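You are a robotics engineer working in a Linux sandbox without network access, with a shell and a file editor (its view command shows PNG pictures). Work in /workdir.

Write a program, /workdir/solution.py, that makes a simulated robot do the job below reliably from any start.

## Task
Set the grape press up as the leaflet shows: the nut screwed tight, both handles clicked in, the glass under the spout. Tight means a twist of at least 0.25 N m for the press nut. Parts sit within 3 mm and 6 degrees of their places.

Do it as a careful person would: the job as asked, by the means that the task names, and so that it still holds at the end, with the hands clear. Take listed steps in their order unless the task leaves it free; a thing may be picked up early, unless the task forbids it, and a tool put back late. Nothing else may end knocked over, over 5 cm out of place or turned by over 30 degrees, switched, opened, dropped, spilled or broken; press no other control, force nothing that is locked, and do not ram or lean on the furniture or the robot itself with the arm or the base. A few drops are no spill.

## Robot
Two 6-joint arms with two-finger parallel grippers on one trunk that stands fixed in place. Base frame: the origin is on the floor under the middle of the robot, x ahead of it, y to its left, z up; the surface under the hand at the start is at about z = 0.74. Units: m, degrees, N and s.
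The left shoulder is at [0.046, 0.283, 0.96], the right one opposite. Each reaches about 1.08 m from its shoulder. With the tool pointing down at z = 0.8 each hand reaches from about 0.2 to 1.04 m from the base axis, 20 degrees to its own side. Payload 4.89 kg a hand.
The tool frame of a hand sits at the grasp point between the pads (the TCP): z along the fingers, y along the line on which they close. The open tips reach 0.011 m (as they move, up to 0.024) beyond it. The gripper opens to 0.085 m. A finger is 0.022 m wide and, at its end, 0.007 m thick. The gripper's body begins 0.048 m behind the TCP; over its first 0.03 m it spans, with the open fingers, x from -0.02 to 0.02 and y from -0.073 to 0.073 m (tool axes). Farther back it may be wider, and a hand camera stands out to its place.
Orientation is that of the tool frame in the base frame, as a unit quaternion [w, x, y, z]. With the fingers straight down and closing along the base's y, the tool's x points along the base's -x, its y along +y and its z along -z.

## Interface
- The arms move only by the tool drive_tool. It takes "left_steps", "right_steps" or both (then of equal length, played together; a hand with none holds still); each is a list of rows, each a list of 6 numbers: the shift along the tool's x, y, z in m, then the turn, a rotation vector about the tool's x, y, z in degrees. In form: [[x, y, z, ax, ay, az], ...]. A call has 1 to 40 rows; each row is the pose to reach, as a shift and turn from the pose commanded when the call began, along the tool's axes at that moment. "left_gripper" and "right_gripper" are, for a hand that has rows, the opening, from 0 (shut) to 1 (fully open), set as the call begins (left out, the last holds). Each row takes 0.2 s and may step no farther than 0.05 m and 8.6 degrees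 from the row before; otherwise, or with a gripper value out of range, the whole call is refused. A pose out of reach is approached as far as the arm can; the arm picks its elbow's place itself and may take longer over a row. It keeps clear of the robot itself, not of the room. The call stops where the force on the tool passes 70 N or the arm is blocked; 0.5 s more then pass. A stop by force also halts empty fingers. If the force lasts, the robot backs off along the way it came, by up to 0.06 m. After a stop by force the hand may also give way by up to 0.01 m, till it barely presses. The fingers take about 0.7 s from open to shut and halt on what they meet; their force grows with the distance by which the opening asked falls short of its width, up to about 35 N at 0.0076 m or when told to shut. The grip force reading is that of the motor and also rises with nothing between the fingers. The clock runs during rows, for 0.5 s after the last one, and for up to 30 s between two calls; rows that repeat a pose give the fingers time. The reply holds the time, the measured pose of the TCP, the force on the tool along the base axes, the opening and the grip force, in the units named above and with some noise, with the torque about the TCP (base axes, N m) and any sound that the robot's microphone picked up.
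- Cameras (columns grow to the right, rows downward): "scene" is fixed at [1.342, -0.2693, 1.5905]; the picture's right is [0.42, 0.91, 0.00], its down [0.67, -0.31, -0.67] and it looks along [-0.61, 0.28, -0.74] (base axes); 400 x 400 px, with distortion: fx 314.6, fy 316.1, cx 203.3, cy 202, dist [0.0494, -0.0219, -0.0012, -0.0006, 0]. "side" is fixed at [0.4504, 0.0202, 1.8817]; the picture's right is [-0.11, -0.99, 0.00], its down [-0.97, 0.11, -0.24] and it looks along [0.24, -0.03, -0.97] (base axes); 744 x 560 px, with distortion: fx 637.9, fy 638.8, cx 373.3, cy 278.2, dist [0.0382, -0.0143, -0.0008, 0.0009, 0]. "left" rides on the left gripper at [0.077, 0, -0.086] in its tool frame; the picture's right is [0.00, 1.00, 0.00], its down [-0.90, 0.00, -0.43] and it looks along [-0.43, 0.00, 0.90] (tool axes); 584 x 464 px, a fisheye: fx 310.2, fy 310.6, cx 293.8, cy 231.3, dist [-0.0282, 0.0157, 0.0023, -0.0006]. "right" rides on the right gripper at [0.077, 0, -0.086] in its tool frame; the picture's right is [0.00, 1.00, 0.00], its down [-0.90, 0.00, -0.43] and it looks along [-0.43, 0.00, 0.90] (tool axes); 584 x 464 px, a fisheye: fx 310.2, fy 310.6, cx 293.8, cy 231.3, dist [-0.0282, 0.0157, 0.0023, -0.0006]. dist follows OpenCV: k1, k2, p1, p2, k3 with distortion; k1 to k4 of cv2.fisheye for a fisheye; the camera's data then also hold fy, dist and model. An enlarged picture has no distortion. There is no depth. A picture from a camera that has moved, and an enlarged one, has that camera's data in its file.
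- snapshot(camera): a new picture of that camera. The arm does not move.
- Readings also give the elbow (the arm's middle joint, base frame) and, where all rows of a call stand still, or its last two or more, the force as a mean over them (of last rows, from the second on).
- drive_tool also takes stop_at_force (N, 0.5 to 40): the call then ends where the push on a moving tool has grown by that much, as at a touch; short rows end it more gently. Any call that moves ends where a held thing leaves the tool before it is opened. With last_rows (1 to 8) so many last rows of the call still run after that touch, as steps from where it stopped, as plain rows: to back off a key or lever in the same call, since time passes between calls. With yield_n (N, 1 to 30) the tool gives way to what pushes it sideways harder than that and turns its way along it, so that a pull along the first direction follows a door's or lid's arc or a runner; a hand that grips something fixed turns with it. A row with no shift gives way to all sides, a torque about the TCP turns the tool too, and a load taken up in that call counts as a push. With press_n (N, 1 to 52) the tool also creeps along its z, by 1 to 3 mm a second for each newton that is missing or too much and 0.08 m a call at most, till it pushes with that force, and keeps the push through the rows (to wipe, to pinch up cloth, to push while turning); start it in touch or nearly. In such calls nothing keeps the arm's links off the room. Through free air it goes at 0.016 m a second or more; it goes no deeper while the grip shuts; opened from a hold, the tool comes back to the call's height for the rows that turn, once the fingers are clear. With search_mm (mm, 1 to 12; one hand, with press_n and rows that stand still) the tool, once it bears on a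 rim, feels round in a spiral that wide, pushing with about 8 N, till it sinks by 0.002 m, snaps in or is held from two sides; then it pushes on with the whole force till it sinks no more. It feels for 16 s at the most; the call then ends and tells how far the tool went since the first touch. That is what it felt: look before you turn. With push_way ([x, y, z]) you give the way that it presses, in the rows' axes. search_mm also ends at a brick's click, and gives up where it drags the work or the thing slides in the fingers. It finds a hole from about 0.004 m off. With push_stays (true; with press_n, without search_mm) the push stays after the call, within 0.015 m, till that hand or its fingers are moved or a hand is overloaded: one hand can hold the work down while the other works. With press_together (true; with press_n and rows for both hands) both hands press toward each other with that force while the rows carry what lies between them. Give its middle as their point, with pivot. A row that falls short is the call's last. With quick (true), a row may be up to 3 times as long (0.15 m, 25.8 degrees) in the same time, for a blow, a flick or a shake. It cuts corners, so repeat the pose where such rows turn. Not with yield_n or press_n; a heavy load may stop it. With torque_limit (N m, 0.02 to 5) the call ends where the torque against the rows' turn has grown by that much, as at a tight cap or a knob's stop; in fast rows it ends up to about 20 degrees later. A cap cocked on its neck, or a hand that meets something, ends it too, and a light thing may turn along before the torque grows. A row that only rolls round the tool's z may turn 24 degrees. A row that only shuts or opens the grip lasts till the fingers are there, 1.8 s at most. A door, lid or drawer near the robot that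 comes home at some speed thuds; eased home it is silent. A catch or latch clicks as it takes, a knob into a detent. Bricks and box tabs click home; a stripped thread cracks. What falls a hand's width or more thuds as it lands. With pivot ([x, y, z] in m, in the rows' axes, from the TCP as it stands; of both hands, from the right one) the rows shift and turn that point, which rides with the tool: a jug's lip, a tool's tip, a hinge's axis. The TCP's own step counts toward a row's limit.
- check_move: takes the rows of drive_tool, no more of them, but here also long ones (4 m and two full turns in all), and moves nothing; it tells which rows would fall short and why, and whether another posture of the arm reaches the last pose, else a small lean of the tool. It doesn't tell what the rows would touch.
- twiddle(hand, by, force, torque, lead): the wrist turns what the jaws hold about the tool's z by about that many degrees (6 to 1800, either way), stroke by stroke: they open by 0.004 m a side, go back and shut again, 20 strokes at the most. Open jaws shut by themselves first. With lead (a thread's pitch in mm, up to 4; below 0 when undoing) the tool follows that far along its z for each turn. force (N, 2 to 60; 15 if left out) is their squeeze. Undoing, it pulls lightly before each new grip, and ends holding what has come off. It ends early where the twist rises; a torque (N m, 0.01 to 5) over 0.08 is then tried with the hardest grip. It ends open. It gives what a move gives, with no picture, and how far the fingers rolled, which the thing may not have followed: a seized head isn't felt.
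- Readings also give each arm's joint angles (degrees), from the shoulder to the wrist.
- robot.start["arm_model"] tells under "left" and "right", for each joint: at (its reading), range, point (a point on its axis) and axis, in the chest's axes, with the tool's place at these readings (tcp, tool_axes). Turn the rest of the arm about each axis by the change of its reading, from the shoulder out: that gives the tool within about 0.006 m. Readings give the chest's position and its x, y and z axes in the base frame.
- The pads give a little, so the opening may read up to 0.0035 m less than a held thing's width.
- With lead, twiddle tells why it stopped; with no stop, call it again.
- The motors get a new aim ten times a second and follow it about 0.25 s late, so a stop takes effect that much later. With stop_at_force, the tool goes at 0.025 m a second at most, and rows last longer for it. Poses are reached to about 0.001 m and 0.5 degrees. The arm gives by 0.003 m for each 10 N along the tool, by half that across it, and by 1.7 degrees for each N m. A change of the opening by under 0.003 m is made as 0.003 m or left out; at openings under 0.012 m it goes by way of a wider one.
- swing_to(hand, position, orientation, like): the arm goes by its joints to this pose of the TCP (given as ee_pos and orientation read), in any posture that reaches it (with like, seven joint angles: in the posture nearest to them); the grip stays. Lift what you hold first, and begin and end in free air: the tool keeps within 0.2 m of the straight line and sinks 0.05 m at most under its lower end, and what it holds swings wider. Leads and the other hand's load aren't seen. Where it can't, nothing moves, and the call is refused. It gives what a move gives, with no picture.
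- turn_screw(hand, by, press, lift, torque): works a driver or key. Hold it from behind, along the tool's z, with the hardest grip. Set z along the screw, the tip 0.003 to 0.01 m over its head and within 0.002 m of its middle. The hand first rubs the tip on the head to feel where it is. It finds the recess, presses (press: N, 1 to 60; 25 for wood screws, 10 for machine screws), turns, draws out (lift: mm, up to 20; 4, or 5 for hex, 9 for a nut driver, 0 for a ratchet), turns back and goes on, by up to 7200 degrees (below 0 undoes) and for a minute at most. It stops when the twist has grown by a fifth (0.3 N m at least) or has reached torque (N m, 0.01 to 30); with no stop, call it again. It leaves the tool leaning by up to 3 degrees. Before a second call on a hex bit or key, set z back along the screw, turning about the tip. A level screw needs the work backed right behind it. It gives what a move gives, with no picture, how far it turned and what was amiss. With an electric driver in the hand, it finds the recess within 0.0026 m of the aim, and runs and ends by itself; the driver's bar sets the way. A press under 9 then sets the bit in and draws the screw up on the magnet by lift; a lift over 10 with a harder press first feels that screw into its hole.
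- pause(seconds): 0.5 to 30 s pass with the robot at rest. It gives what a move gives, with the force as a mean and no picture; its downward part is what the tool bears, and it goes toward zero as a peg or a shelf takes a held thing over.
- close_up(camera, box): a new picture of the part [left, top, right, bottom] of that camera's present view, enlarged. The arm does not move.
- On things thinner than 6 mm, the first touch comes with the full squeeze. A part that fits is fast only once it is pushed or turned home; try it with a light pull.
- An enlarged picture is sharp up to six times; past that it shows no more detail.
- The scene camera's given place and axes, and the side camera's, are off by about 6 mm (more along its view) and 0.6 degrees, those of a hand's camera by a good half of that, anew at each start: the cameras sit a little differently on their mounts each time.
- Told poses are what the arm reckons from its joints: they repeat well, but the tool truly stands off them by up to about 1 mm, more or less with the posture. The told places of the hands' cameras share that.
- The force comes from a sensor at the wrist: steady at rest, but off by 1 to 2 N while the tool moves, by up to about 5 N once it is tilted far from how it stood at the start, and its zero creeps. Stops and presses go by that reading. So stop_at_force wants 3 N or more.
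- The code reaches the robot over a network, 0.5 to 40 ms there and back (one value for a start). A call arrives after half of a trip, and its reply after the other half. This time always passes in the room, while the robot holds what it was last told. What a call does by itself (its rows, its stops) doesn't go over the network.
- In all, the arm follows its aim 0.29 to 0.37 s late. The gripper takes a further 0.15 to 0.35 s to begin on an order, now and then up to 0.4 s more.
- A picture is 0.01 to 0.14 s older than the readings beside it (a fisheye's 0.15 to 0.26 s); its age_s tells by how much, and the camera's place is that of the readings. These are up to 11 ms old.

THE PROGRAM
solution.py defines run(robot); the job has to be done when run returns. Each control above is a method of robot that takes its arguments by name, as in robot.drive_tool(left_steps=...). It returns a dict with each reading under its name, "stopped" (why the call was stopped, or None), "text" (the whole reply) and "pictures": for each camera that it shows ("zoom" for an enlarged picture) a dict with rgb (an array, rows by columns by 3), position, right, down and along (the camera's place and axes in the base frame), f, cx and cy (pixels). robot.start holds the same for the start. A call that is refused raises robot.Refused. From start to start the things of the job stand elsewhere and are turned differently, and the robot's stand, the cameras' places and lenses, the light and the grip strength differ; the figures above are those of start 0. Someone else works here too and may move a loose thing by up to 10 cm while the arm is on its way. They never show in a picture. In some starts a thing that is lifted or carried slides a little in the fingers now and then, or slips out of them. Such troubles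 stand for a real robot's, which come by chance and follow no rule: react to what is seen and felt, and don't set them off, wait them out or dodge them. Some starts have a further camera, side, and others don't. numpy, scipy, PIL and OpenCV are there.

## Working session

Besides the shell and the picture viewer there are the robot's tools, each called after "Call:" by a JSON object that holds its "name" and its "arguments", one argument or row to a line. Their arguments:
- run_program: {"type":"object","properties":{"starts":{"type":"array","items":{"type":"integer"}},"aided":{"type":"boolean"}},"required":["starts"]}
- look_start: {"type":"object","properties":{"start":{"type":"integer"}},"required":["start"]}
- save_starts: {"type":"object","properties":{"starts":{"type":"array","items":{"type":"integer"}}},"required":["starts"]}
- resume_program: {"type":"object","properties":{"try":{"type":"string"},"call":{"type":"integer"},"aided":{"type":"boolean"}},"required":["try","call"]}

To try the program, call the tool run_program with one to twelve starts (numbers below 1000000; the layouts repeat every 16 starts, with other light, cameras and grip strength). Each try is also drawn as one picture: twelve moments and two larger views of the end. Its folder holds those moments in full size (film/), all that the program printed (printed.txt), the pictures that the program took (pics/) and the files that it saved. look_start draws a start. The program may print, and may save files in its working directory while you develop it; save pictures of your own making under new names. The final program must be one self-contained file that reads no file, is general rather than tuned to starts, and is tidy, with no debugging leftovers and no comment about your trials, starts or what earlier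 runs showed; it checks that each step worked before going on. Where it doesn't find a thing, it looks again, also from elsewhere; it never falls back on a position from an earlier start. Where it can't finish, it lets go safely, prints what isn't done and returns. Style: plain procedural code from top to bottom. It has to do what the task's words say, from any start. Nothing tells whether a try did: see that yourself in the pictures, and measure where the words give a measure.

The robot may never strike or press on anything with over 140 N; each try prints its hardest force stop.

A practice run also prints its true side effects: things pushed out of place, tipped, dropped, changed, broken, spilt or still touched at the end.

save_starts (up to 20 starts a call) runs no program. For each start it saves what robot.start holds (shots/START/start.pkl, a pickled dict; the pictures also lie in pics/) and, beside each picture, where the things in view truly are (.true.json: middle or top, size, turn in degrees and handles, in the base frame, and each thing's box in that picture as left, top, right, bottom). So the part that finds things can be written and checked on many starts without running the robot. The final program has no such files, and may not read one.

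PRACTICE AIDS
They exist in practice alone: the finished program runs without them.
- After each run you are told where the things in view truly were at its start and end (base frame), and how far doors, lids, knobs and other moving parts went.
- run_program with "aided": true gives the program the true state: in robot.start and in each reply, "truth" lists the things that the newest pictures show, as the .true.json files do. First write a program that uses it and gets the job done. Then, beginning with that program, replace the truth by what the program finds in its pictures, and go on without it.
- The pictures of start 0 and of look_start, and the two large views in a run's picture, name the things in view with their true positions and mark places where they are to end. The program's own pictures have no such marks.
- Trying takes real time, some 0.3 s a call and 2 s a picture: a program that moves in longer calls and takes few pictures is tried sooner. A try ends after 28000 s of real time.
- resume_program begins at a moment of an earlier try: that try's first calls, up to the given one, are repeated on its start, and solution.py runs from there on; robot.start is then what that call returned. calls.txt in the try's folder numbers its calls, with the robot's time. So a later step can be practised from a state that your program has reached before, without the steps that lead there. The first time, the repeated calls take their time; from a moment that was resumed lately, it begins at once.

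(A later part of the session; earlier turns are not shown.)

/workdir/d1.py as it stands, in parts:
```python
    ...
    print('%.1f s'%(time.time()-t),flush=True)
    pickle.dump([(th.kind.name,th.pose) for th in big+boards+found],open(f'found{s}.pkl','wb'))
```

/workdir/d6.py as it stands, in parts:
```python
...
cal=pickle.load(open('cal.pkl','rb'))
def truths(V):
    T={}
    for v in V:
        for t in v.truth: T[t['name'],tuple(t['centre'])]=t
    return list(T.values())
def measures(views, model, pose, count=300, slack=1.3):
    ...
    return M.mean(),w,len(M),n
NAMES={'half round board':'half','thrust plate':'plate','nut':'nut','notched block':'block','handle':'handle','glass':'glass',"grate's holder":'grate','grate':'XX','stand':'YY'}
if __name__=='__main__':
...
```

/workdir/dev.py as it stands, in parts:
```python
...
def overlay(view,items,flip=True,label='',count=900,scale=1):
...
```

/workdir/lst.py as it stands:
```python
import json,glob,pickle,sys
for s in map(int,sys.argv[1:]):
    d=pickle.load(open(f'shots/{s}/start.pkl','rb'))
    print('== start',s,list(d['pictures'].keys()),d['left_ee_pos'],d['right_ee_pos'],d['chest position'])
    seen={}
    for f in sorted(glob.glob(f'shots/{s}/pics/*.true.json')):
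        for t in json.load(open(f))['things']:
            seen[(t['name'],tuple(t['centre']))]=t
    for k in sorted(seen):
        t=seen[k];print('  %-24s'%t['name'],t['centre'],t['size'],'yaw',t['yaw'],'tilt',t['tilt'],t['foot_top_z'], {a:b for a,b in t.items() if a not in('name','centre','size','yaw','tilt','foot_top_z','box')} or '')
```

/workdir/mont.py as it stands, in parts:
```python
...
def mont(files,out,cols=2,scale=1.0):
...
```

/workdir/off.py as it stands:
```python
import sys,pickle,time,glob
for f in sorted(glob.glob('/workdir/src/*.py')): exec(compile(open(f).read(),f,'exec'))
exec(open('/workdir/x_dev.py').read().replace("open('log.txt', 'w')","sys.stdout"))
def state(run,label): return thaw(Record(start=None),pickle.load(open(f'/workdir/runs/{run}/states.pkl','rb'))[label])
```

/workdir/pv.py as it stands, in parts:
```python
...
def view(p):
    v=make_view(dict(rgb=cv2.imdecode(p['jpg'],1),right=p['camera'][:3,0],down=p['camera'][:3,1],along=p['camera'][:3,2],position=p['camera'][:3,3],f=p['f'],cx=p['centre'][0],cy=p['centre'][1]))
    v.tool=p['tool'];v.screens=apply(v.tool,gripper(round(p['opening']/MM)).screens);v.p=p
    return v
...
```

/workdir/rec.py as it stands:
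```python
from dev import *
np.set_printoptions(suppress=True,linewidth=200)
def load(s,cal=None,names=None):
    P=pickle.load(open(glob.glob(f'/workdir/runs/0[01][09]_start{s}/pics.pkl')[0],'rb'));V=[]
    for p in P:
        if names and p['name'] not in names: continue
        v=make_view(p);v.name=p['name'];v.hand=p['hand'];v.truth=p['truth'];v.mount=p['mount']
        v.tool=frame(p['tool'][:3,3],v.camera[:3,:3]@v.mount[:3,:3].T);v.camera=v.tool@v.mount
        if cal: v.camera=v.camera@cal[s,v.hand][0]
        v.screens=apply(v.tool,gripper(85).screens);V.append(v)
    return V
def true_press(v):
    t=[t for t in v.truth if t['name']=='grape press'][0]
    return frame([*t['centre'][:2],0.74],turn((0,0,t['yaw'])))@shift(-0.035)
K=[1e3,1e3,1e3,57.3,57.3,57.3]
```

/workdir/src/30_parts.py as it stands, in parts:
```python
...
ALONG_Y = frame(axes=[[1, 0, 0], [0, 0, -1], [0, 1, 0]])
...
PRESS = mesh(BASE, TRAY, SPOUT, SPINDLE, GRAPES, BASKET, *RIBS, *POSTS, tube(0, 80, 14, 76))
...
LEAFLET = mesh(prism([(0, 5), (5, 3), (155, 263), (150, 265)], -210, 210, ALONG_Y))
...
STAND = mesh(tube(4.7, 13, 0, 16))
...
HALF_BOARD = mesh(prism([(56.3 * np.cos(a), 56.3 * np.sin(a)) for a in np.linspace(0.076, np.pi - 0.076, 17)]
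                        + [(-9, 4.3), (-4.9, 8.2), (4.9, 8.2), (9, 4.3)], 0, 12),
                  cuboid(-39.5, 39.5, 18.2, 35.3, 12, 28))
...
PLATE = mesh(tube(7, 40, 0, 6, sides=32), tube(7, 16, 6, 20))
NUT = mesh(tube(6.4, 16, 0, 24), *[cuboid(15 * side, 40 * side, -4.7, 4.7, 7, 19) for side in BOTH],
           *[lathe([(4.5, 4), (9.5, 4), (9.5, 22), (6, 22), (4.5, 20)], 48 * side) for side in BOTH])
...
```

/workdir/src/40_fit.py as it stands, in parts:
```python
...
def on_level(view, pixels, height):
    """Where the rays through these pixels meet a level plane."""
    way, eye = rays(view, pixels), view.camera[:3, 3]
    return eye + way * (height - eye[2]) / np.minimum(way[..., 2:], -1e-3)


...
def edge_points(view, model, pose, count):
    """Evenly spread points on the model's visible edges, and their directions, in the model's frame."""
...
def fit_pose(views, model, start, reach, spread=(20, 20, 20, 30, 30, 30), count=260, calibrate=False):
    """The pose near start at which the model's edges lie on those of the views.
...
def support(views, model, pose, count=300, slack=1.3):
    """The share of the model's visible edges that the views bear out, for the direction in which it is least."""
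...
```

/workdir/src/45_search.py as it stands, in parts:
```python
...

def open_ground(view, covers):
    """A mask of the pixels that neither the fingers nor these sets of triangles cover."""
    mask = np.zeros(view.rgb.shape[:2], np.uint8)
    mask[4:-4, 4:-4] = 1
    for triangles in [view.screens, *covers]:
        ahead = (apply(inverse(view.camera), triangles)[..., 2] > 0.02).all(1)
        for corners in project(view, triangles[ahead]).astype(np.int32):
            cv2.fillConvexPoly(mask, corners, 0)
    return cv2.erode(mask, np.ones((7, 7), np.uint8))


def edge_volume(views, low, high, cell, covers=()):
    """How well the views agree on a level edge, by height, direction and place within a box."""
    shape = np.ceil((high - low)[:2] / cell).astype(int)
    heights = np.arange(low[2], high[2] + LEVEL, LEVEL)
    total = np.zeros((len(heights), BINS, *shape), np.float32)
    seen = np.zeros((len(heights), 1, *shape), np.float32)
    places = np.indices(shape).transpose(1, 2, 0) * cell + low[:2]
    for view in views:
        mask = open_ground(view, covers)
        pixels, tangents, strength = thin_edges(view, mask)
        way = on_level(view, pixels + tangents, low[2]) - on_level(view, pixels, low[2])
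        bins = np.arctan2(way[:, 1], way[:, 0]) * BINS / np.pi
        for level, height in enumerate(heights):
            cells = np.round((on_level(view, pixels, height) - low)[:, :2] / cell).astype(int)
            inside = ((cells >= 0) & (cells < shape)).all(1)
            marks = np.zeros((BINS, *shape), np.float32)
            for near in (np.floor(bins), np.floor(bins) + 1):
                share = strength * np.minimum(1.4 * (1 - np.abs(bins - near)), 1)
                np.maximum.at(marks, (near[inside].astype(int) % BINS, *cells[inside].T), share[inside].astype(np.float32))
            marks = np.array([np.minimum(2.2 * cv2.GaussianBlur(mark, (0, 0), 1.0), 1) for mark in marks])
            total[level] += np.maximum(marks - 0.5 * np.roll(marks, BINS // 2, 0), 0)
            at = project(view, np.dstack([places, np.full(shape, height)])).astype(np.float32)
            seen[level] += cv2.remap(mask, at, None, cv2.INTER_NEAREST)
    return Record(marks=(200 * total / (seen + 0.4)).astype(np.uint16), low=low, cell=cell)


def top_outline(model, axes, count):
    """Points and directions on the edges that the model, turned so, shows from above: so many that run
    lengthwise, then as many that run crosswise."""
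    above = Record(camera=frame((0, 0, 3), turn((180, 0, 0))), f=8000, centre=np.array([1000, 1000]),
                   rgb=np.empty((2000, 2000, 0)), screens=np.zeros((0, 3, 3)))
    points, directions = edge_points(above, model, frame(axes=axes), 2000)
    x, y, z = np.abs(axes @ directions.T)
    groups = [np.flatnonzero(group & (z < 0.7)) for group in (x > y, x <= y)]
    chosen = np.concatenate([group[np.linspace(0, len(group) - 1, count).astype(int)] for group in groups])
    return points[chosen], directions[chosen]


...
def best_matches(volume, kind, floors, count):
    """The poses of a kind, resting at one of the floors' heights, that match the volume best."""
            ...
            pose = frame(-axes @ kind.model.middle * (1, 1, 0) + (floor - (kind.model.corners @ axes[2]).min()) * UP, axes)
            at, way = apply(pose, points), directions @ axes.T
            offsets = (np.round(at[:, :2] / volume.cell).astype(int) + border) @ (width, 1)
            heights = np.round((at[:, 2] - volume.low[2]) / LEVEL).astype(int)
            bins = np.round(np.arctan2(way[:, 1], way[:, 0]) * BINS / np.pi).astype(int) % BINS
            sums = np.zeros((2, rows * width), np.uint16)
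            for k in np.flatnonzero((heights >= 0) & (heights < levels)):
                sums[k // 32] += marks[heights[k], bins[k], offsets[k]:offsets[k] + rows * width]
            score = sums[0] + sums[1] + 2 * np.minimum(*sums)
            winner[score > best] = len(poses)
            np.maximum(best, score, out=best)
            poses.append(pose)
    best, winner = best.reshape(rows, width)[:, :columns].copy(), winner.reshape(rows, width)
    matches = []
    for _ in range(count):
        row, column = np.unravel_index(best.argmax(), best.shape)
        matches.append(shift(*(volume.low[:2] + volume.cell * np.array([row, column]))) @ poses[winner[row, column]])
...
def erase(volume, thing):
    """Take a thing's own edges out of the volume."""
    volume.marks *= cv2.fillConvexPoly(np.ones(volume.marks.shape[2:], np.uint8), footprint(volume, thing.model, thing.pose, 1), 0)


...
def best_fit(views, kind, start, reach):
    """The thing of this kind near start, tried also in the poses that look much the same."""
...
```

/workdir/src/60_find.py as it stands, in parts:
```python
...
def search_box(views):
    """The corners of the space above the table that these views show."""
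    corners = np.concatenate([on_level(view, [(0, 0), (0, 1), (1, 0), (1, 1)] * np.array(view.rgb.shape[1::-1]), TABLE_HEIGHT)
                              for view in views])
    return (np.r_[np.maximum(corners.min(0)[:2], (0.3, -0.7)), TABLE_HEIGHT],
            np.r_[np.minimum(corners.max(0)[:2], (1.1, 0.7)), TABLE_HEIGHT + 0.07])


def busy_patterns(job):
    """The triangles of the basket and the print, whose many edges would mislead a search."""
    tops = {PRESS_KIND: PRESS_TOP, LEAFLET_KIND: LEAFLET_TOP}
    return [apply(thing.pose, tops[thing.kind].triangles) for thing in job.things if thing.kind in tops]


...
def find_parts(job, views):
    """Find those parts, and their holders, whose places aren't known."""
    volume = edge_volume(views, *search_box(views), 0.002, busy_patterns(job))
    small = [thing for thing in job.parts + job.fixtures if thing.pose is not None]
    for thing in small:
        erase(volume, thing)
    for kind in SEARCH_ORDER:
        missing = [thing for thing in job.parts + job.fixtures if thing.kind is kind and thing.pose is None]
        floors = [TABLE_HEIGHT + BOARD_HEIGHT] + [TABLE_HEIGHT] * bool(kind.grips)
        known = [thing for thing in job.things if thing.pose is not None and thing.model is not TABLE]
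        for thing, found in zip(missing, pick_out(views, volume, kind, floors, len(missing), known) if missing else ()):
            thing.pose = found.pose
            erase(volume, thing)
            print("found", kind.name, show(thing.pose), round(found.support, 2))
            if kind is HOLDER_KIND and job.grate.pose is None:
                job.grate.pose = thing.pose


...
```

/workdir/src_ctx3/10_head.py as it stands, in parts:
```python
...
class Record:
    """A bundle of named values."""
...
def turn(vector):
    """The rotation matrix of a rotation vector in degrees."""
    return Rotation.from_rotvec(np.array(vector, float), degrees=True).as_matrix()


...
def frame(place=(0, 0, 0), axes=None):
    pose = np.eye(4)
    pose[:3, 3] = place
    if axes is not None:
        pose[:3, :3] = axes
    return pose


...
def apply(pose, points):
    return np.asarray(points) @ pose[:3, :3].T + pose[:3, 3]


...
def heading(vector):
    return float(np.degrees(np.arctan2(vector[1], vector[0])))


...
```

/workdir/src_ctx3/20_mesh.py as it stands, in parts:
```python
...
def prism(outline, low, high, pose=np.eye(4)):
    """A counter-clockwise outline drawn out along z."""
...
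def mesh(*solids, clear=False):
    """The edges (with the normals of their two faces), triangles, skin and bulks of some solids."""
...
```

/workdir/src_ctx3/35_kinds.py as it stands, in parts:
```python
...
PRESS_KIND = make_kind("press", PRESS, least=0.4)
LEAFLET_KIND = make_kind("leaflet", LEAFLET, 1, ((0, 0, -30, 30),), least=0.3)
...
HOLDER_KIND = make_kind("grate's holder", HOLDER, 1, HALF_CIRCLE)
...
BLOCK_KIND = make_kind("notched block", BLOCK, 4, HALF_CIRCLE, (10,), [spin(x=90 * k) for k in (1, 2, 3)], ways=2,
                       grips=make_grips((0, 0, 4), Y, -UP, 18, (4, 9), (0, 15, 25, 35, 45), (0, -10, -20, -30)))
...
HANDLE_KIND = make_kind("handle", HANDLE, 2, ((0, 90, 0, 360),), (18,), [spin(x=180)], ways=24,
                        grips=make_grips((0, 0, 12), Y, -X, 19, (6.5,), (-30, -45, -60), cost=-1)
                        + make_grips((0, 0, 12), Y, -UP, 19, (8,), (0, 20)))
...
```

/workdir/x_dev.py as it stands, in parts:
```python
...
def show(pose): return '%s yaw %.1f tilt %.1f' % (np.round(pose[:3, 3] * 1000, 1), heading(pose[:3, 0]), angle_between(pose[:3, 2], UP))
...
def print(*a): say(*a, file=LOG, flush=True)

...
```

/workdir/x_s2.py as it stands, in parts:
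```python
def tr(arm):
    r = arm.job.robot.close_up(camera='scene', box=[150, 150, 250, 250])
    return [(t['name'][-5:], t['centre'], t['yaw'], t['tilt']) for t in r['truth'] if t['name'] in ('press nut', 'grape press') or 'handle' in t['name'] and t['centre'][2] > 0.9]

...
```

```bash
cd /workdir && python - <<'EOF'
exec(open('/dev/stdin').read()) if False else None
EOF
cat > ed.py <<'EOF'
def sub(path, a, b, n=1):
    s=open(path).read(); assert s.count(a)>=1, (path,a); open(path,'w').write(s.replace(a,b) if n==0 else s.replace(a,b,n))
def cut(path, start, end, new):
    """replace from start up to (not including) end; end None = to the end of the file"""
    s=open(path).read(); i=s.index(start); j=len(s) if end is None else s.index(end,i+1); open(path,'w').write(s[:i]+new+s[j:])
EOF
python - <<'EOF'
from ed import *
sub('src/45_search.py','''def open_ground(''','''def on_long_line(pixels, tangents, length):
    """Which of these edge pixels line up with more than so many others."""
    long = np.zeros(len(pixels), bool)
    for angle in np.radians(np.arange(0, 180, 0.4)):
        normal = np.array([np.cos(angle), np.sin(angle)])
        along = np.flatnonzero(np.abs(tangents @ normal) < 0.15)
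        lane = (pixels[along] @ normal + 1000).astype(int)
        counts = np.convolve(np.bincount(lane, minlength=1), (1, 1, 1), "same")
        long[along[counts[lane] > length]] = True
    return long


def open_ground(''')
sub('src/45_search.py','def edge_volume(views, low, high, cell, covers=()):\n    """How well the views agree on a level edge, by height, direction and place within a box."""',
'def edge_volume(views, low, high, cell, covers=(), longest=None):\n    """How well the views agree on a level edge, by height, direction and place within a box.\n    Straight edges over the longest length hardly count."""')
sub('src/45_search.py','''        way = on_level(view, pixels + tangents''','''        if longest:
            strength[on_long_line(pixels, tangents, longest * view.f / (view.camera[2, 3] - low[2]))] *= 0.3
        way = on_level(view, pixels + tangents''')
sub('src/45_search.py','score = sums[0] + sums[1] + 2 * np.minimum(*sums)','score = WW[0] * sums[0] + WW[1] * sums[1] + WW[2] * np.minimum(*sums)')
sub('src/60_find.py','0.002, busy_patterns(job))','0.002, busy_patterns(job), 0.16)')
EOF
cat > d7.py <<'EOF'
from d6 import *
import dev,builtins
for s in map(int,sys.argv[1:]):
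    V=load(s,cal,names=['survey']);T=truths(V);print('==',s,end=' ')
    job=Record(press=Record(kind=PRESS_KIND,model=PRESS,pose=cal[s,'left'][1]));job.things=[job.press]
    found=pickle.load(open(f'found{s}.pkl','rb'))
    job.things+=[Record(kind=LEAFLET_KIND,model=LEAFLET,pose=p) for n,p in found if 'leaflet' in n]
    t0=time.time();volume = edge_volume(V, *search_box(V), 0.002, busy_patterns(job),0.16)
    MOD={'half round board':HALF_BOARD,'thrust plate':PLATE,'press nut':NUT,'stand':STAND}
    for n,p in found:
        if n in MOD: erase(volume,Record(model=MOD[n],pose=p))
    for kind in (BLOCK_KIND,HOLDER_KIND,HANDLE_KIND):
        tt=[t for t in T if NAMES[kind.name] in t['name']];print(kind.name[-5:],end=' ')
        for w in ((2,1,0),(1,1,0),(1,1,2)):
            builtins.WW=w
            M=best_matches(volume,kind,[0.752]+[0.74]*bool(kind.grips),25)
            print([min([k for k,m in enumerate(M) if np.linalg.norm((apply(m,kind.model.middle)-t['centre'])[:2])<0.006]+[99]) for t in tt],end='')
        print(end='  ')
        for t in tt:
            if kind is not HANDLE_KIND: erase(volume,Record(model=kind.model,pose=frame((*t['centre'][:2],0.76),turn((0,0,t['yaw'])))))
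    print(flush=True)
EOF
export OMP_NUM_THREADS=1 OPENBLAS_NUM_THREADS=1; python d7.py 0 1 2 3 4 5 6 7 > o1.txt & python d7.py 8 9 10 12 13 14 15 > o2.txt; wait; cat o1.txt o2.txt
```

```text
== 0 block [3, 0, 1, 2][3, 0, 2, 1][2, 0, 1, 3]  older [0][0][0]  andle [1, 0][99, 19][99, 0]  
== 1 block [3, 0, 1, 2][3, 0, 2, 5][1, 0, 2, 3]  older [5][0][0]  andle [23, 0][99, 7][99, 2]  
== 2 block [0, 3, 1, 2][1, 3, 0, 2][1, 3, 0, 2]  older [2][0][0]  andle [1, 2][10, 15][0, 2]  
== 3 block [0, 3, 1, 2][0, 3, 2, 1][0, 3, 2, 1]  older [0][0][0]  andle [0, 1][4, 16][0, 1]  
== 4 block [0, 3, 1, 2][0, 3, 1, 2][0, 3, 2, 1]  older [3][0][0]  andle [1, 0][5, 0][2, 1]  
== 5 block [1, 2, 0, 3][1, 2, 0, 3][2, 1, 0, 3]  older [1][0][0]  andle [0, 1][1, 2][0, 1]  
== 6 block [2, 0, 5, 1][2, 1, 5, 0][2, 1, 6, 0]  older [1][0][0]  andle [0, 1][20, 22][14, 99]  
== 7 block [1, 0, 2, 3][0, 1, 2, 3][0, 1, 2, 4]  older [2][0][0]  andle [4, 0][99, 7][18, 0]  
== 8 block [3, 1, 2, 0][3, 1, 2, 0][3, 2, 1, 0]  older [3][0][0]  andle [3, 0][99, 12][99, 0]  
== 9 block [2, 0, 1, 3][2, 0, 1, 3][1, 0, 2, 3]  older [2][0][0]  andle [0, 1][13, 10][5, 0]  
== 10 block [3, 0, 1, 2][3, 2, 1, 0][3, 2, 1, 0]  older [6][1][0]  andle [0, 7][7, 99][0, 99]  
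== 12 block [3, 0, 2, 1][3, 0, 1, 2][3, 0, 1, 2]  older [8][3][1]  andle [1, 6][9, 99][0, 21]  
== 13 block [1, 2, 3, 0][1, 2, 3, 0][1, 2, 3, 0]  older [0][0][0]  andle [0, 1][3, 5][2, 1]  
== 14 block [3, 0, 2, 1][2, 0, 3, 1][1, 0, 3, 2]  older [0][0][0]  andle [0, 1][4, 8][0, 4]  
== 15 block [1, 3, 0, 2][1, 12, 0, 2][2, 3, 0, 1]  older [4][0][0]  andle [0, 1][7, 99][0, 99]  
```

```bash
cd /workdir && sed -i 's/for w in ((2,1,0),(1,1,0),(1,1,2))/for w in ((1,0,1),(2,0,1),(4,1,1),(3,0,1))/' d7.py; export OMP_NUM_THREADS=1 OPENBLAS_NUM_THREADS=1; python d7.py 0 1 2 3 4 5 6 7 > o1.txt & python d7.py 8 9 10 12 13 14 15 > o2.txt; wait; cat o1.txt o2.txt | sed 's/, /,/g'
```

```text
== 0 block [2,0,1,3][2,0,1,3][2,0,1,3][2,0,1,3]  older [0][10][3][99]  andle [1,0][1,0][1,0][1,0]  
== 1 block [2,0,1,3][3,0,1,2][3,0,1,2][3,0,2,1]  older [2][15][7][99]  andle [11,0][12,0][13,0][13,0]  
== 2 block [1,3,0,2][0,3,1,2][0,3,1,2][0,3,1,2]  older [0][3][2][6]  andle [0,1][0,1][0,1][0,1]  
== 3 block [0,3,2,1][0,3,1,2][0,3,1,2][0,3,1,2]  older [4][18][7][99]  andle [0,1][0,1][0,1][0,1]  
== 4 block [0,3,1,2][0,3,1,2][0,3,1,2][0,3,1,2]  older [2][99][13][99]  andle [1,0][1,0][1,0][1,0]  
== 5 block [1,2,0,3][1,2,0,3][1,2,0,3][1,2,0,3]  older [2][99][9][99]  andle [0,1][0,1][0,1][0,1]  
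== 6 block [2,0,6,1][2,0,8,1][2,0,8,1][2,0,9,1]  older [1][4][3][11]  andle [0,1][0,1][0,1][0,1]  
== 7 block [0,1,2,3][1,0,2,3][1,0,2,3][1,0,3,2]  older [1][15][5][99]  andle [1,0][1,0][1,0][1,0]  
== 8 block [3,1,2,0][3,1,2,0][3,1,2,0][3,1,2,0]  older [4][17][5][99]  andle [1,0][1,0][1,0][1,0]  
== 9 block [2,0,1,3][2,0,1,3][2,0,1,3][3,0,1,2]  older [0][3][3][10]  andle [1,0][0,1][0,1][0,1]  
== 10 block [3,2,1,0][3,0,1,2][3,0,1,2][3,0,1,2]  older [2][11][7][99]  andle [0,4][0,5][0,5][0,4]  
== 12 block [3,0,1,2][3,0,2,1][3,0,2,1][3,0,2,1]  older [9][99][12][99]  andle [0,7][1,4][1,4][1,4]  
== 13 block [1,2,3,0][1,2,3,0][1,2,3,0][1,2,3,0]  older [0][8][3][22]  andle [0,1][0,1][0,1][0,1]  
== 14 block [2,0,3,1][3,0,2,1][3,0,2,1][3,0,2,1]  older [0][0][0][2]  andle [0,1][0,1][0,1][0,1]  
== 15 block [1,3,0,2][1,3,0,2][1,3,0,2][1,4,0,2]  older [8][99][16][99]  andle [0,1][0,1][0,1][0,1]  
```

```bash
cd /workdir && python - <<'EOF'
from ed import *
sub('src/45_search.py','score = WW[0] * sums[0] + WW[1] * sums[1] + WW[2] * np.minimum(*sums)','score = sums[0] + np.minimum(*sums)')
sub('src/45_search.py','''    x, y, z = np.abs(axes @ directions.T)
    groups = [np.flatnonzero(group & (z < 0.7)) for group in (x > y, x <= y)]
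''','''    runs = np.abs(directions @ axes.T)
    lengthwise = runs[:, :2].argmax(1) == np.ptp(model.corners @ axes[:2].T, axis=0).argmax()
    groups = [np.flatnonzero(group & (runs[:, 2] < 0.7)) for group in (lengthwise, ~lengthwise)]
''')
sub('d6.py','0.002, busy_patterns(job))','0.002, busy_patterns(job), 0.16)')
EOF
export OMP_NUM_THREADS=1 OPENBLAS_NUM_THREADS=1; python d6.py 0 1 2 3 4 5 6 7 > o1.txt & python d6.py 8 9 10 12 13 14 15 > o2.txt; wait; cat o1.txt o2.txt
```

```text
== 0 [0.64, 0.55, 0.53]  board #0=0.77 #1=0.76  ;  plate #0=0.68  ;  nut #0=0.69  ;  stand #0=0.83 #1=0.75  ;  block #5=0.70 #1=0.70 #10=0.73 #3=0.79  GHOST #18 0.73/0.54 n124 v1 z3 @424,556;  older #0=0.67  ;  andle #0=0.77 #1=0.70  ;  glass #0=0.56  ;23 s
== 1 [0.69, 0.81, 0.76]  board #0=0.81 #1=0.79  ;  plate #0=0.73  ;  nut #0=0.76  ;  stand #0=0.79 #1=0.81  ;  block #0=0.77 #1=0.74 #2=0.72 #3=0.69  ;  older #0=0.69  ;  andle #0=0.64 #11=0.59  GHOST #4 0.70/0.43 n47 v1 z12 @428,507;  glass #0=0.65  ;23 s
== 2 [0.42, 0.55, 0.52]  board #0=0.83 #1=0.77  ;  plate #0=0.75  ;  nut #0=0.72  ;  stand #0=0.79 #1=0.80  ;  block #0=0.78 #1=0.78 #2=0.69 #3=0.77  GHOST #17 0.52/0.46 n627 v4 z-3 @830,43;  older #0=0.69  ;  andle #0=0.74 #1=0.67  GHOST #10 0.75/0.47 n40 v1 z-0 @411,619;  glass #0=0.61  ;23 s
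== 3 [0.58, 0.79, 0.65]  board #0=0.75 #1=0.86  ;  plate #0=0.67  ;  nut #0=0.72  ;  stand #0=0.83 #1=0.76  ;  block #0=0.71 #1=0.75 #2=0.69 #3=0.83  GHOST #10 0.50/0.47 n388 v3 z-1 @879,-395;  older #0=0.65  ;  andle #0=0.63 #1=0.62  ;  glass #0=0.67  ;21 s
== 4 [0.52, 0.64, 0.58]  board #0=0.80 #1=0.77  ;  plate #0=0.69  ;  nut #0=0.76  ;  stand #0=0.85 #1=0.78  ;  block #0=0.69 #1=0.69 #2=0.79 #3=0.75  GHOST #20 0.44/0.43 n416 v2 z4 @483,492;  older #0=0.72  ;  andle #0=0.69 #1=0.62  ;  glass #0=0.62  ;22 s
== 5 [0.83, 0.68, 0.61]  board #0=0.81 #1=0.81  ;  plate #0=0.65  ;  nut #0=0.77  ;  stand #0=0.79 #1=0.78  ;  block #0=0.72 #1=0.64 #2=0.51 tilt 13/0 #3=0.81  GHOST #11 0.49/0.41 n218 v2 z2 @721,538;  older #0=0.70  ;  andle #0=0.65 #1=0.62  ;  glass #0=0.63  ;24 s
== 6 [0.57, 0.77, 0.56]  board #0=0.78 #1=0.73  ;  plate #0=0.70  ;  nut #0=0.63  ;  stand #0=0.79 #1=0.77  ;  block #0=0.70 #3=0.78 #8=0.75 #6=0.65  GHOST #11 0.92/0.64 n104 v1 z1 @409,664;  older #0=0.65  ;  andle #0=0.67 #1=0.71  GHOST #4 0.69/0.41 n47 v1 z11 @428,660;  glass #0=0.58  ;21 s
== 7 [0.81, 0.74, 0.48]  board #0=0.78 #1=0.70  ;  plate #0=0.53  ;  nut #0=0.77  ;  stand #0=0.73 #1=0.70  ;  block #0=0.68 #4=0.74 #2=0.67 #3=0.71  ;  older #0=0.69  ;  andle #2=0.63 #1=0.54  ;  glass #0=0.63  ;24 s
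== 8 [0.66, 0.72, 0.69]  board #0=0.84 #1=0.63  ;  plate #0=0.63  ;  nut #0=0.71  ;  stand #0=0.68 #1=0.68  ;  block #0=0.71 #1=0.69 tilt 8/0 #2=0.64 #3=0.72  GHOST #4 0.50/0.48 n305 v2 z-1 @465,-444;  older #0=0.71  ;  andle #0=0.59 #1=0.53  ;  glass #0=0.65  ;22 s
== 9 [0.46, 0.65, 0.61]  board #0=0.73 #1=0.71  ;  plate #0=0.66  ;  nut #0=0.72  ;  stand #0=0.72 #1=0.72  ;  block #0=0.74 #1=0.63 #2=0.66 #3=0.70  GHOST #5 0.49/0.47 n198 v1 z-3 @429,463;  older #0=0.60  ;  andle #5=0.51 #1=0.54  ;  glass #0=0.59  ;24 s
== 10 [0.55, 0.56, 0.54]  board #0=0.83 #1=0.80  ;  plate #0=0.71  ;  nut #0=0.77  ;  stand #0=0.80 #1=0.75  ;  block #13=0.76 #1=0.72 #2=0.75 #3=0.68  GHOST #7 0.47/0.44 n384 v2 z-1 @553,441;  older #0=0.64  ;  andle #0=0.59 #4=0.43  ;  glass #0=0.66  ;23 s
== 12 [0.69, 0.68]  board #0=0.82 #1=0.74  ;  plate #0=0.69  ;  nut #0=0.69  ;  stand #0=0.81 #1=0.79  GHOST #7 0.45/0.40 n118 v2 z12 @938,-61;  block #0=0.75 #1=0.72 #2=0.69 #3=0.68  GHOST #20 0.92/0.85 n106 v1 z5 @410,456;  older #0=0.65  ;  andle #0=0.76 #6=0.66  GHOST #2 0.70/0.41 n46 v1 z-1 @427,458;  glass #0=0.59  ;21 s
== 13 [0.71, 0.83, 0.71]  board #0=0.79 #1=0.83  ;  plate #0=0.65  ;  nut #0=0.74  ;  stand #0=0.82 #1=0.76  ;  block #19=0.76 #18=0.73 #2=0.55 tilt 1/14 #3=0.73  GHOST #15 0.69/0.52 n76 v1 z2 @1001,-550;  older #0=0.68  ;  andle #0=0.63 #1=0.63  ;  glass #0=0.62  ;21 s
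== 14 [0.47, 0.66, 0.62]  board #0=0.86 #1=0.82  ;  plate #0=0.69  ;  nut #0=0.72  ;  stand #0=0.73 #1=0.71  ;  block #0=0.79 #1=0.70 #2=0.72 #3=0.64  GHOST #13 0.46/0.44 n378 v3 z4 @888,-543;  older #0=0.70  ;  andle #0=0.61 #1=0.71  ;  glass #0=0.63  ;24 s
== 15 [0.54, 0.81, 0.69]  board #0=0.76 #1=0.77  ;  plate #0=0.69  ;  nut #0=0.75  ;  stand #0=0.86 #1=0.77  ;  block #0=0.70 #1=0.70 #2=0.77 #3=0.75  GHOST #7 0.54/0.46 n208 v1 z-1 @419,457;  older #0=0.70  ;  andle #0=0.68 #1=0.62  ;  glass #0=0.63  ;23 s
```

```bash
cd /workdir && cat > d8.py <<'EOF'
from d6 import *
for s in map(int,sys.argv[1:]):
    V=load(s,cal,names=['survey']);T=truths(V)
    job=Record(press=Record(kind=PRESS_KIND,model=PRESS,pose=cal[s,'left'][1]));job.things=[job.press]
    volume = edge_volume(V, *search_box(V), 0.003, busy_patterns(job))
    fits=[best_fit(V,LEAFLET_KIND,m,0.006) for m in best_matches(volume,LEAFLET_KIND,[0.74],12)]
    t=[t for t in T if 'leaflet' in t['name']]
    print(s,[(x['centre'],x['yaw']) for x in t],' | '.join('#%d %s %.2f %.2f'%(k,show(f.pose)[:-10],f.support,measures(V,LEAFLET,f.pose)[0]) for k,f in sorted(enumerate(fits),key=lambda a:-a[1].support)[:2]))
    if s==12: mont([overlay(v,[(LEAFLET,p) for n,p in pickle.load(open(f'found{s}.pkl','rb')) if 'leaflet' in n]) for v in V],'v/a.png',4,0.55)
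EOF
python d8.py 12 2 9 14 0 4 7 10
```

```text
12 [([1.02, 0.045, 0.873], -98.0)] #0 [927.2  49.8 737.2] yaw -9.12 0.30 0.52 | #1 [929.4  91.  737.3] yaw -7.62 0.24 0.64
2 [([0.984, 0.238, 0.873], -90.0)] #1 [888.6 230.8 737.3] yaw -0.24 0.42 0.75 | #10 [984.  207.4 737.1] yaw -0.61 0.20 0.57
9 [([0.958, 0.083, 0.873], -90.0)] #0 [863.1  73.9 738.3] yaw 0.25 0.46 0.70 | #2 [861.8  88.8 737.7] yaw -0.66 0.44 0.59
14 [([0.967, 0.051, 0.873], -90.0)] #0 [872.9  41.  738.1] yaw 0.39 0.47 0.70 | #1 [872.9  60.6 737.8] yaw 0.36 0.43 0.69
0 [([1.076, 0.204, 0.873], -94.0)] #0 [985.1 211.3 736.8] yaw -6.61 0.64 0.68 | #3 [986.  221.1 736.8] yaw -6.70 0.58 0.60
4 [([1.067, 0.092, 0.873], -88.0)] #2 [972.1 100.5 737.4] yaw 1.60 0.52 0.75 | #0 [972.8  79.8 737.3] yaw 1.69 0.44 0.71
7 [([1.074, 0.136, 0.873], -99.0)] #0 [979.3 149.7 738.7] yaw -8.77 0.81 0.90 | #5 [982.6 162.6 736.8] yaw -8.51 0.30 0.72
10 [([1.019, 0.13, 0.873], -92.0)] #0 [923.2 132.8 737.2] yaw -2.80 0.55 0.65 | #1 [923.3 143.8 737.4] yaw -3.03 0.49 0.63
```

View /workdir/v/a.png

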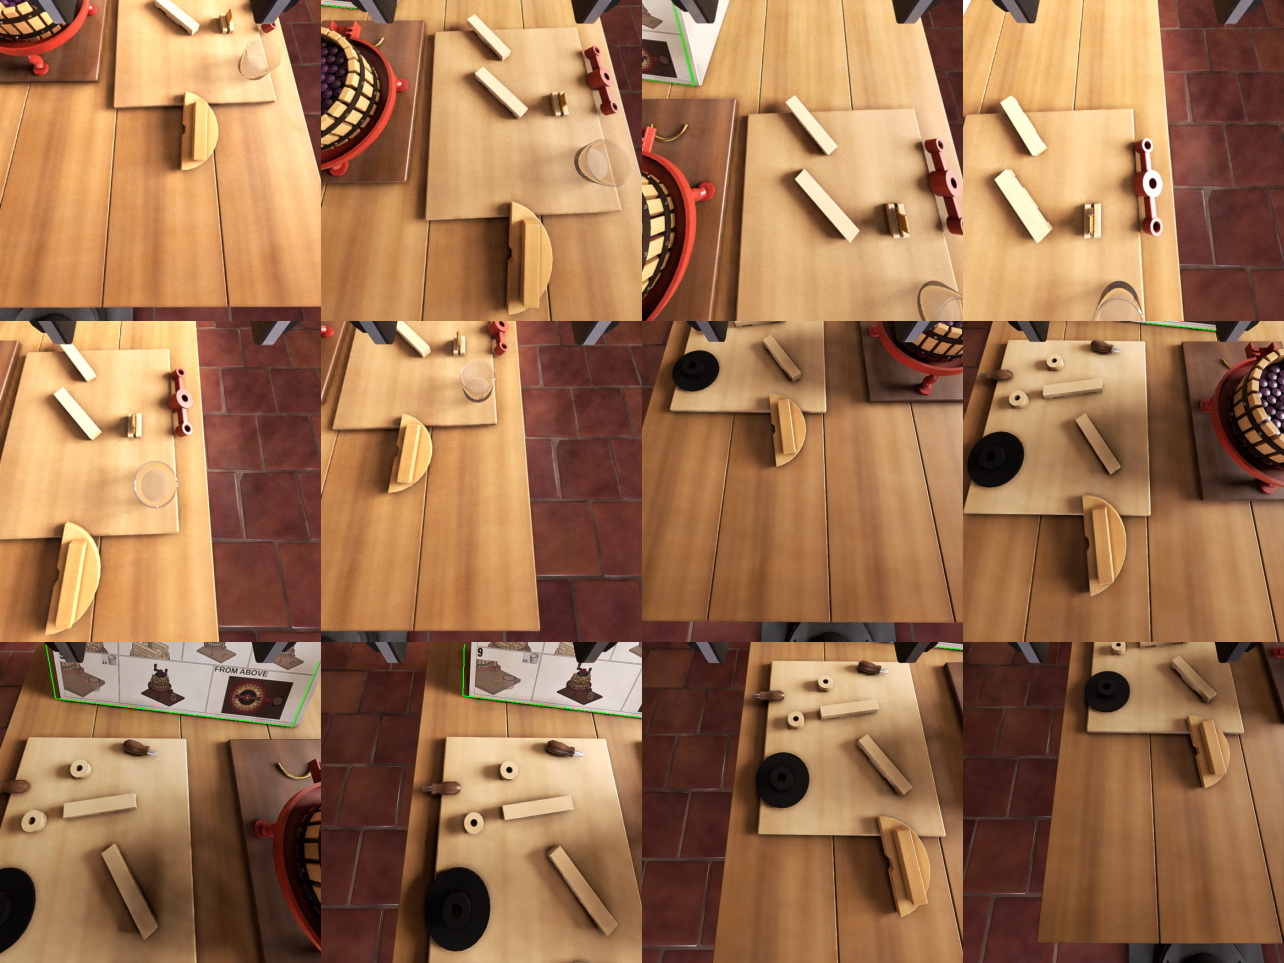

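```bash
cd /workdir && python lst.py 0 | cut -c1-150 | sort -u -k1,3 && cat > d9.py <<'EOF'
from d6 import *
D=[]
for s in (0,2,4,7,9,10,12,14):
    V=load(s,cal,names=['survey']);p=[p for n,p in pickle.load(open(f'found{s}.pkl','rb')) if 'leaflet' in n][0]
    D.append(([v for v in V if len(edge_points(v,LEAFLET,p,300)[0])>10],p))
def ev(w,slope,t,z):
    c,s_=np.cos(np.radians(slope)),np.sin(np.radians(slope))
    m=mesh(prism([(0,z+t*c),(t*s_,z),(t*s_+300*c,z+300*s_),(300*c,z+300*s_+t*c)],-w,w,ALONG_Y));r=[]
    for V,p in D:
        p=frame((*p[:2,3],0.74),turn((0,0,heading(p[:3,0]))))
        q=fit_pose(V,m,p,0.005,(9,9,1,.2,.2,5));r.append((support(V,m,q),(q[2,3]-0.74)*1000))
    print(w,slope,t,z,np.round(np.array(r)[:,0],2),np.mean(r,0).round(2),flush=True)
for a in ((210,60,5,0),(210,60,3,0),(210,60,4,0),(209,60,4,0),(211,60,4,0),(212,60,4,0),(210,58,4,0),(210,62,4,0),(210,64,4,0)): ev(*a)
EOF
python d9.py
```

```text
  brass grate              [0.78, -0.352, 0.771] [0.004, 0.028, 0.038] yaw -90.0 tilt 0 [0.752, 0.79] 
  dark press parts board   [0.78, -0.282, 0.752] [0.26, 0.29, 0.024] yaw -90.0 tilt 0 [0.74, 0.764] 
  grape press              [0.666, -0.011, 0.853] [0.27, 0.19, 0.226] yaw 177.0 tilt 0 [0.74, 0.965] 
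  half round board         [0.611, 0.258, 0.759] [0.113, 0.052, 0.028] yaw 96.0 tilt 13 [0.737, 0.782] 
  notched block            [0.761, -0.249, 0.761] [0.096, 0.018, 0.018] yaw 66.0 tilt 0 [0.752, 0.77] 
  notched block            [0.819, 0.333, 0.761] [0.096, 0.018, 0.018] yaw -172.0 tilt 0 [0.752, 0.77] 
  notched block            [0.823, 0.386, 0.761] [0.096, 0.018, 0.018] yaw 0.0 tilt 0 [0.752, 0.77] 
  notched block            [0.908, -0.163, 0.761] [0.096, 0.018, 0.018] yaw 131.0 tilt 0 [0.752, 0.77] 
  pale press parts board   [0.785, 0.278, 0.754] [0.26, 0.29, 0.028] yaw -89.0 tilt 0 [0.74, 0.768] 
  press handle             [0.88, 0.233, 0.761] [0.019, 0.019, 0.054] yaw 163.0 tilt 90 [0.751, 0.772] 
  press handle             [0.919, 0.285, 0.761] [0.019, 0.019, 0.054] yaw 116.0 tilt 90 [0.751, 0.772] 
  press nut                [0.857, -0.39, 0.764] [0.115, 0.03, 0.024] yaw -173.0 tilt 0 [0.752, 0.776] 
  tasting glass            [0.618, -0.375, 0.773] [0.054, 0.054, 0.052] yaw -168.0 tilt 25 [0.736, 0.81] 
  thrust plate             [0.635, 0.381, 0.761] [0.08, 0.08, 0.02] yaw -88.0 tilt 17 [0.74, 0.783] 
== start 0 ['scene', 'right', 'left', 'side'] [0.6131, 0.2289, 1.1131] [0.5823, -0.2161, 1.1032] [0.0, 0.0, 0.9599]
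210 60 5 0 [0.84 0.42 0.69 0.83 0.74 0.76 0.42 0.79] [0.69 1.34]
210 60 3 0 [0.73 0.45 0.73 0.72 0.73 0.7  0.53 0.78] [0.67 1.35]
210 60 4 0 [0.74 0.43 0.7  0.78 0.74 0.71 0.41 0.79] [0.66 1.27]
209 60 4 0 [0.7  0.47 0.73 0.62 0.66 0.64 0.51 0.78] [0.64 0.93]
211 60 4 0 [0.74 0.4  0.59 0.76 0.73 0.8  0.56 0.74] [0.66 1.11]
212 60 4 0 [0.74 0.4  0.51 0.66 0.61 0.7  0.55 0.57] [0.59 0.74]
210 58 4 0 [0.73 0.44 0.62 0.76 0.63 0.66 0.63 0.65] [0.64 1.07]
210 62 4 0 [0.82 0.56 0.76 0.81 0.72 0.76 0.47 0.79] [0.71 1.  ]
210 64 4 0 [0.78 0.65 0.77 0.74 0.65 0.63 0.43 0.69] [0.67 0.52]
```

```bash
cd /workdir && grep -v "^   (pic [0-9]* call [0-9]* t=[0-9]*) $" runs/016_start3/log.txt | cut -c1-170 | grep -B8 -A6 "SETBACK" | head -90; cat t3.py
```

```text
   (pic 71 call 182 t=369) TRUE held off (tool axes) [ 0.5 -1.   0.1] tilt 2 (thought 0)
press [-0.3  0.1  0.2  0.  -0.   0. ] 0.77
   [184 drive_tool: stopped in row 15 (right hand): the force on the tool changed by as much as was asked | []]
touch -0.2 [-0.8  0.6  1. ]
examined notched block [631.6 163.  903. ] yaw 179.6 tilt 1.2 [0.8  0.74]
MOUNTED notched block [-27.3   1.2 162.7] yaw -90.5 tilt 1.1
examined notched block [765.6 329.3 760.7] yaw 59.3 tilt 1.5 [0.73 0.66]
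plan -2.61 2.48 [[0.966, -0.0, -0.259, 0.023], [0.0, -1.0, 0.0, 0.0], [-0.259, -0.0, -0.966, 0.026]]
SETBACK there is no free way for the left arm
examined notched block [765.1 329.  760.9] yaw -120.5 tilt 1.9 [0.76 0.77]
plan -2.64 2.48 [[0.966, -0.0, -0.259, 0.023], [0.0, -1.0, 0.0, 0.0], [-0.259, -0.0, -0.966, 0.026]]
SETBACK there is no free way for the left arm
examined notched block [764.6 328.9 761.5] yaw -120.6 tilt 1.7 [0.71 0.7 ]
plan -2.64 2.48 [[0.966, -0.0, -0.259, 0.023], [0.0, -1.0, 0.0, 0.0], [-0.259, -0.0, -0.966, 0.026]]
before taking [765.3 329.3 761.2] yaw -120.5 tilt 0.7 0.96
grip 0.018 43.9 [0.7 0.3 0. ]
   (pic 81 call 211 t=426) TRUE held off (tool axes) [-0.1 -0.3  0.7] tilt 1 (thought 0)
in hand [-0.1 -0.1 -0.   0.1  0.5  0.2] 0.84 [-0.7 -0.2  0.7  0.3  0.2  0.1] 0.86
--
touch 0.9 [-0.3  1.2  1. ]
examined notched block [657.5 135.8 914.4] yaw 89.6 tilt 4.0 [0.83 0.78]
MOUNTED notched block [ -0.7  27.6 174.3] yaw 179.7 tilt 3.9
examined notched block [ 726.9 -268.7  761.6] yaw 157.1 tilt 1.3 [0.89 0.78]
plan -2.34 2.5 [[1.0, -0.0, 0.0, 0.03], [-0.0, -1.0, 0.0, 0.0], [0.0, -0.0, -1.0, 0.024]]
before taking [ 727.5 -268.9  761.4] yaw 157.2 tilt 1.0 0.95
grip 0.018 44.0 [-0.2  0.   0.5]
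   [235 drive_tool: stopped in row 7 (right hand): the held thing left the tool | ['heard: thud']]
SETBACK the notched block has slipped out of the fingers
found notched block [ 718.1 -272.8  762.1] yaw 148.2 tilt 87.5 0.84
examined notched block [ 718.  -272.5  761.6] yaw 148.3 tilt 88.5 [0.82 0.82]
SETBACK there is no way to hold the notched block
examined notched block [ 718.4 -272.5  761.5] yaw 148.4 tilt 88.6 [0.8  0.81]
SETBACK there is no way to hold the notched block
examined notched block [ 717.9 -272.6  761.7] yaw 148.4 tilt 88.7 [0.83 0.81]
SETBACK there is no way to hold the notched block
Traceback (most recent call last):
  File "solution.py", line 1423, in run
    script(job)
    ~~~~~~^^^^^
  File "solution.py", line 1433, in script
    assemble(job)
from off import *
job=state('012_start0','grate');left,right=job.arms
part=max((p for p in job.parts if p.kind is HALF_KIND),key=lambda p:p.pose[1,3])
seat=make_seat(HALF_KIND, (0, 0, 126), 0, [(0, 14, 45), (0, 0, 25)], lay, 8)

right.aim=rolled(right, np.array([0.45, -0.52, TABLE_HEIGHT + 0.33]), -UP, 0)
plan=plan_grip(left,part,seat);left.aim=raised(part.pose@plan.grip.pose,LIFT);left.held=part;left.grasp=inverse(plan.grip.pose);left.opening=0.017
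goal=seat_tool(left,plan.goal,seat.way[0])
print(posture(left,left.aim).roll,posture(left,goal).roll)
things,skin=obstacles(left),carried_skin(left)
print(room(left,left.aim,skin,things,0.03),room(left,goal,skin,things,0.03))
for h in (0.02,0.04,0.06,0.08,0.1,0.12): print(h,room(left,raised(goal,h),skin,things,0.03))
```

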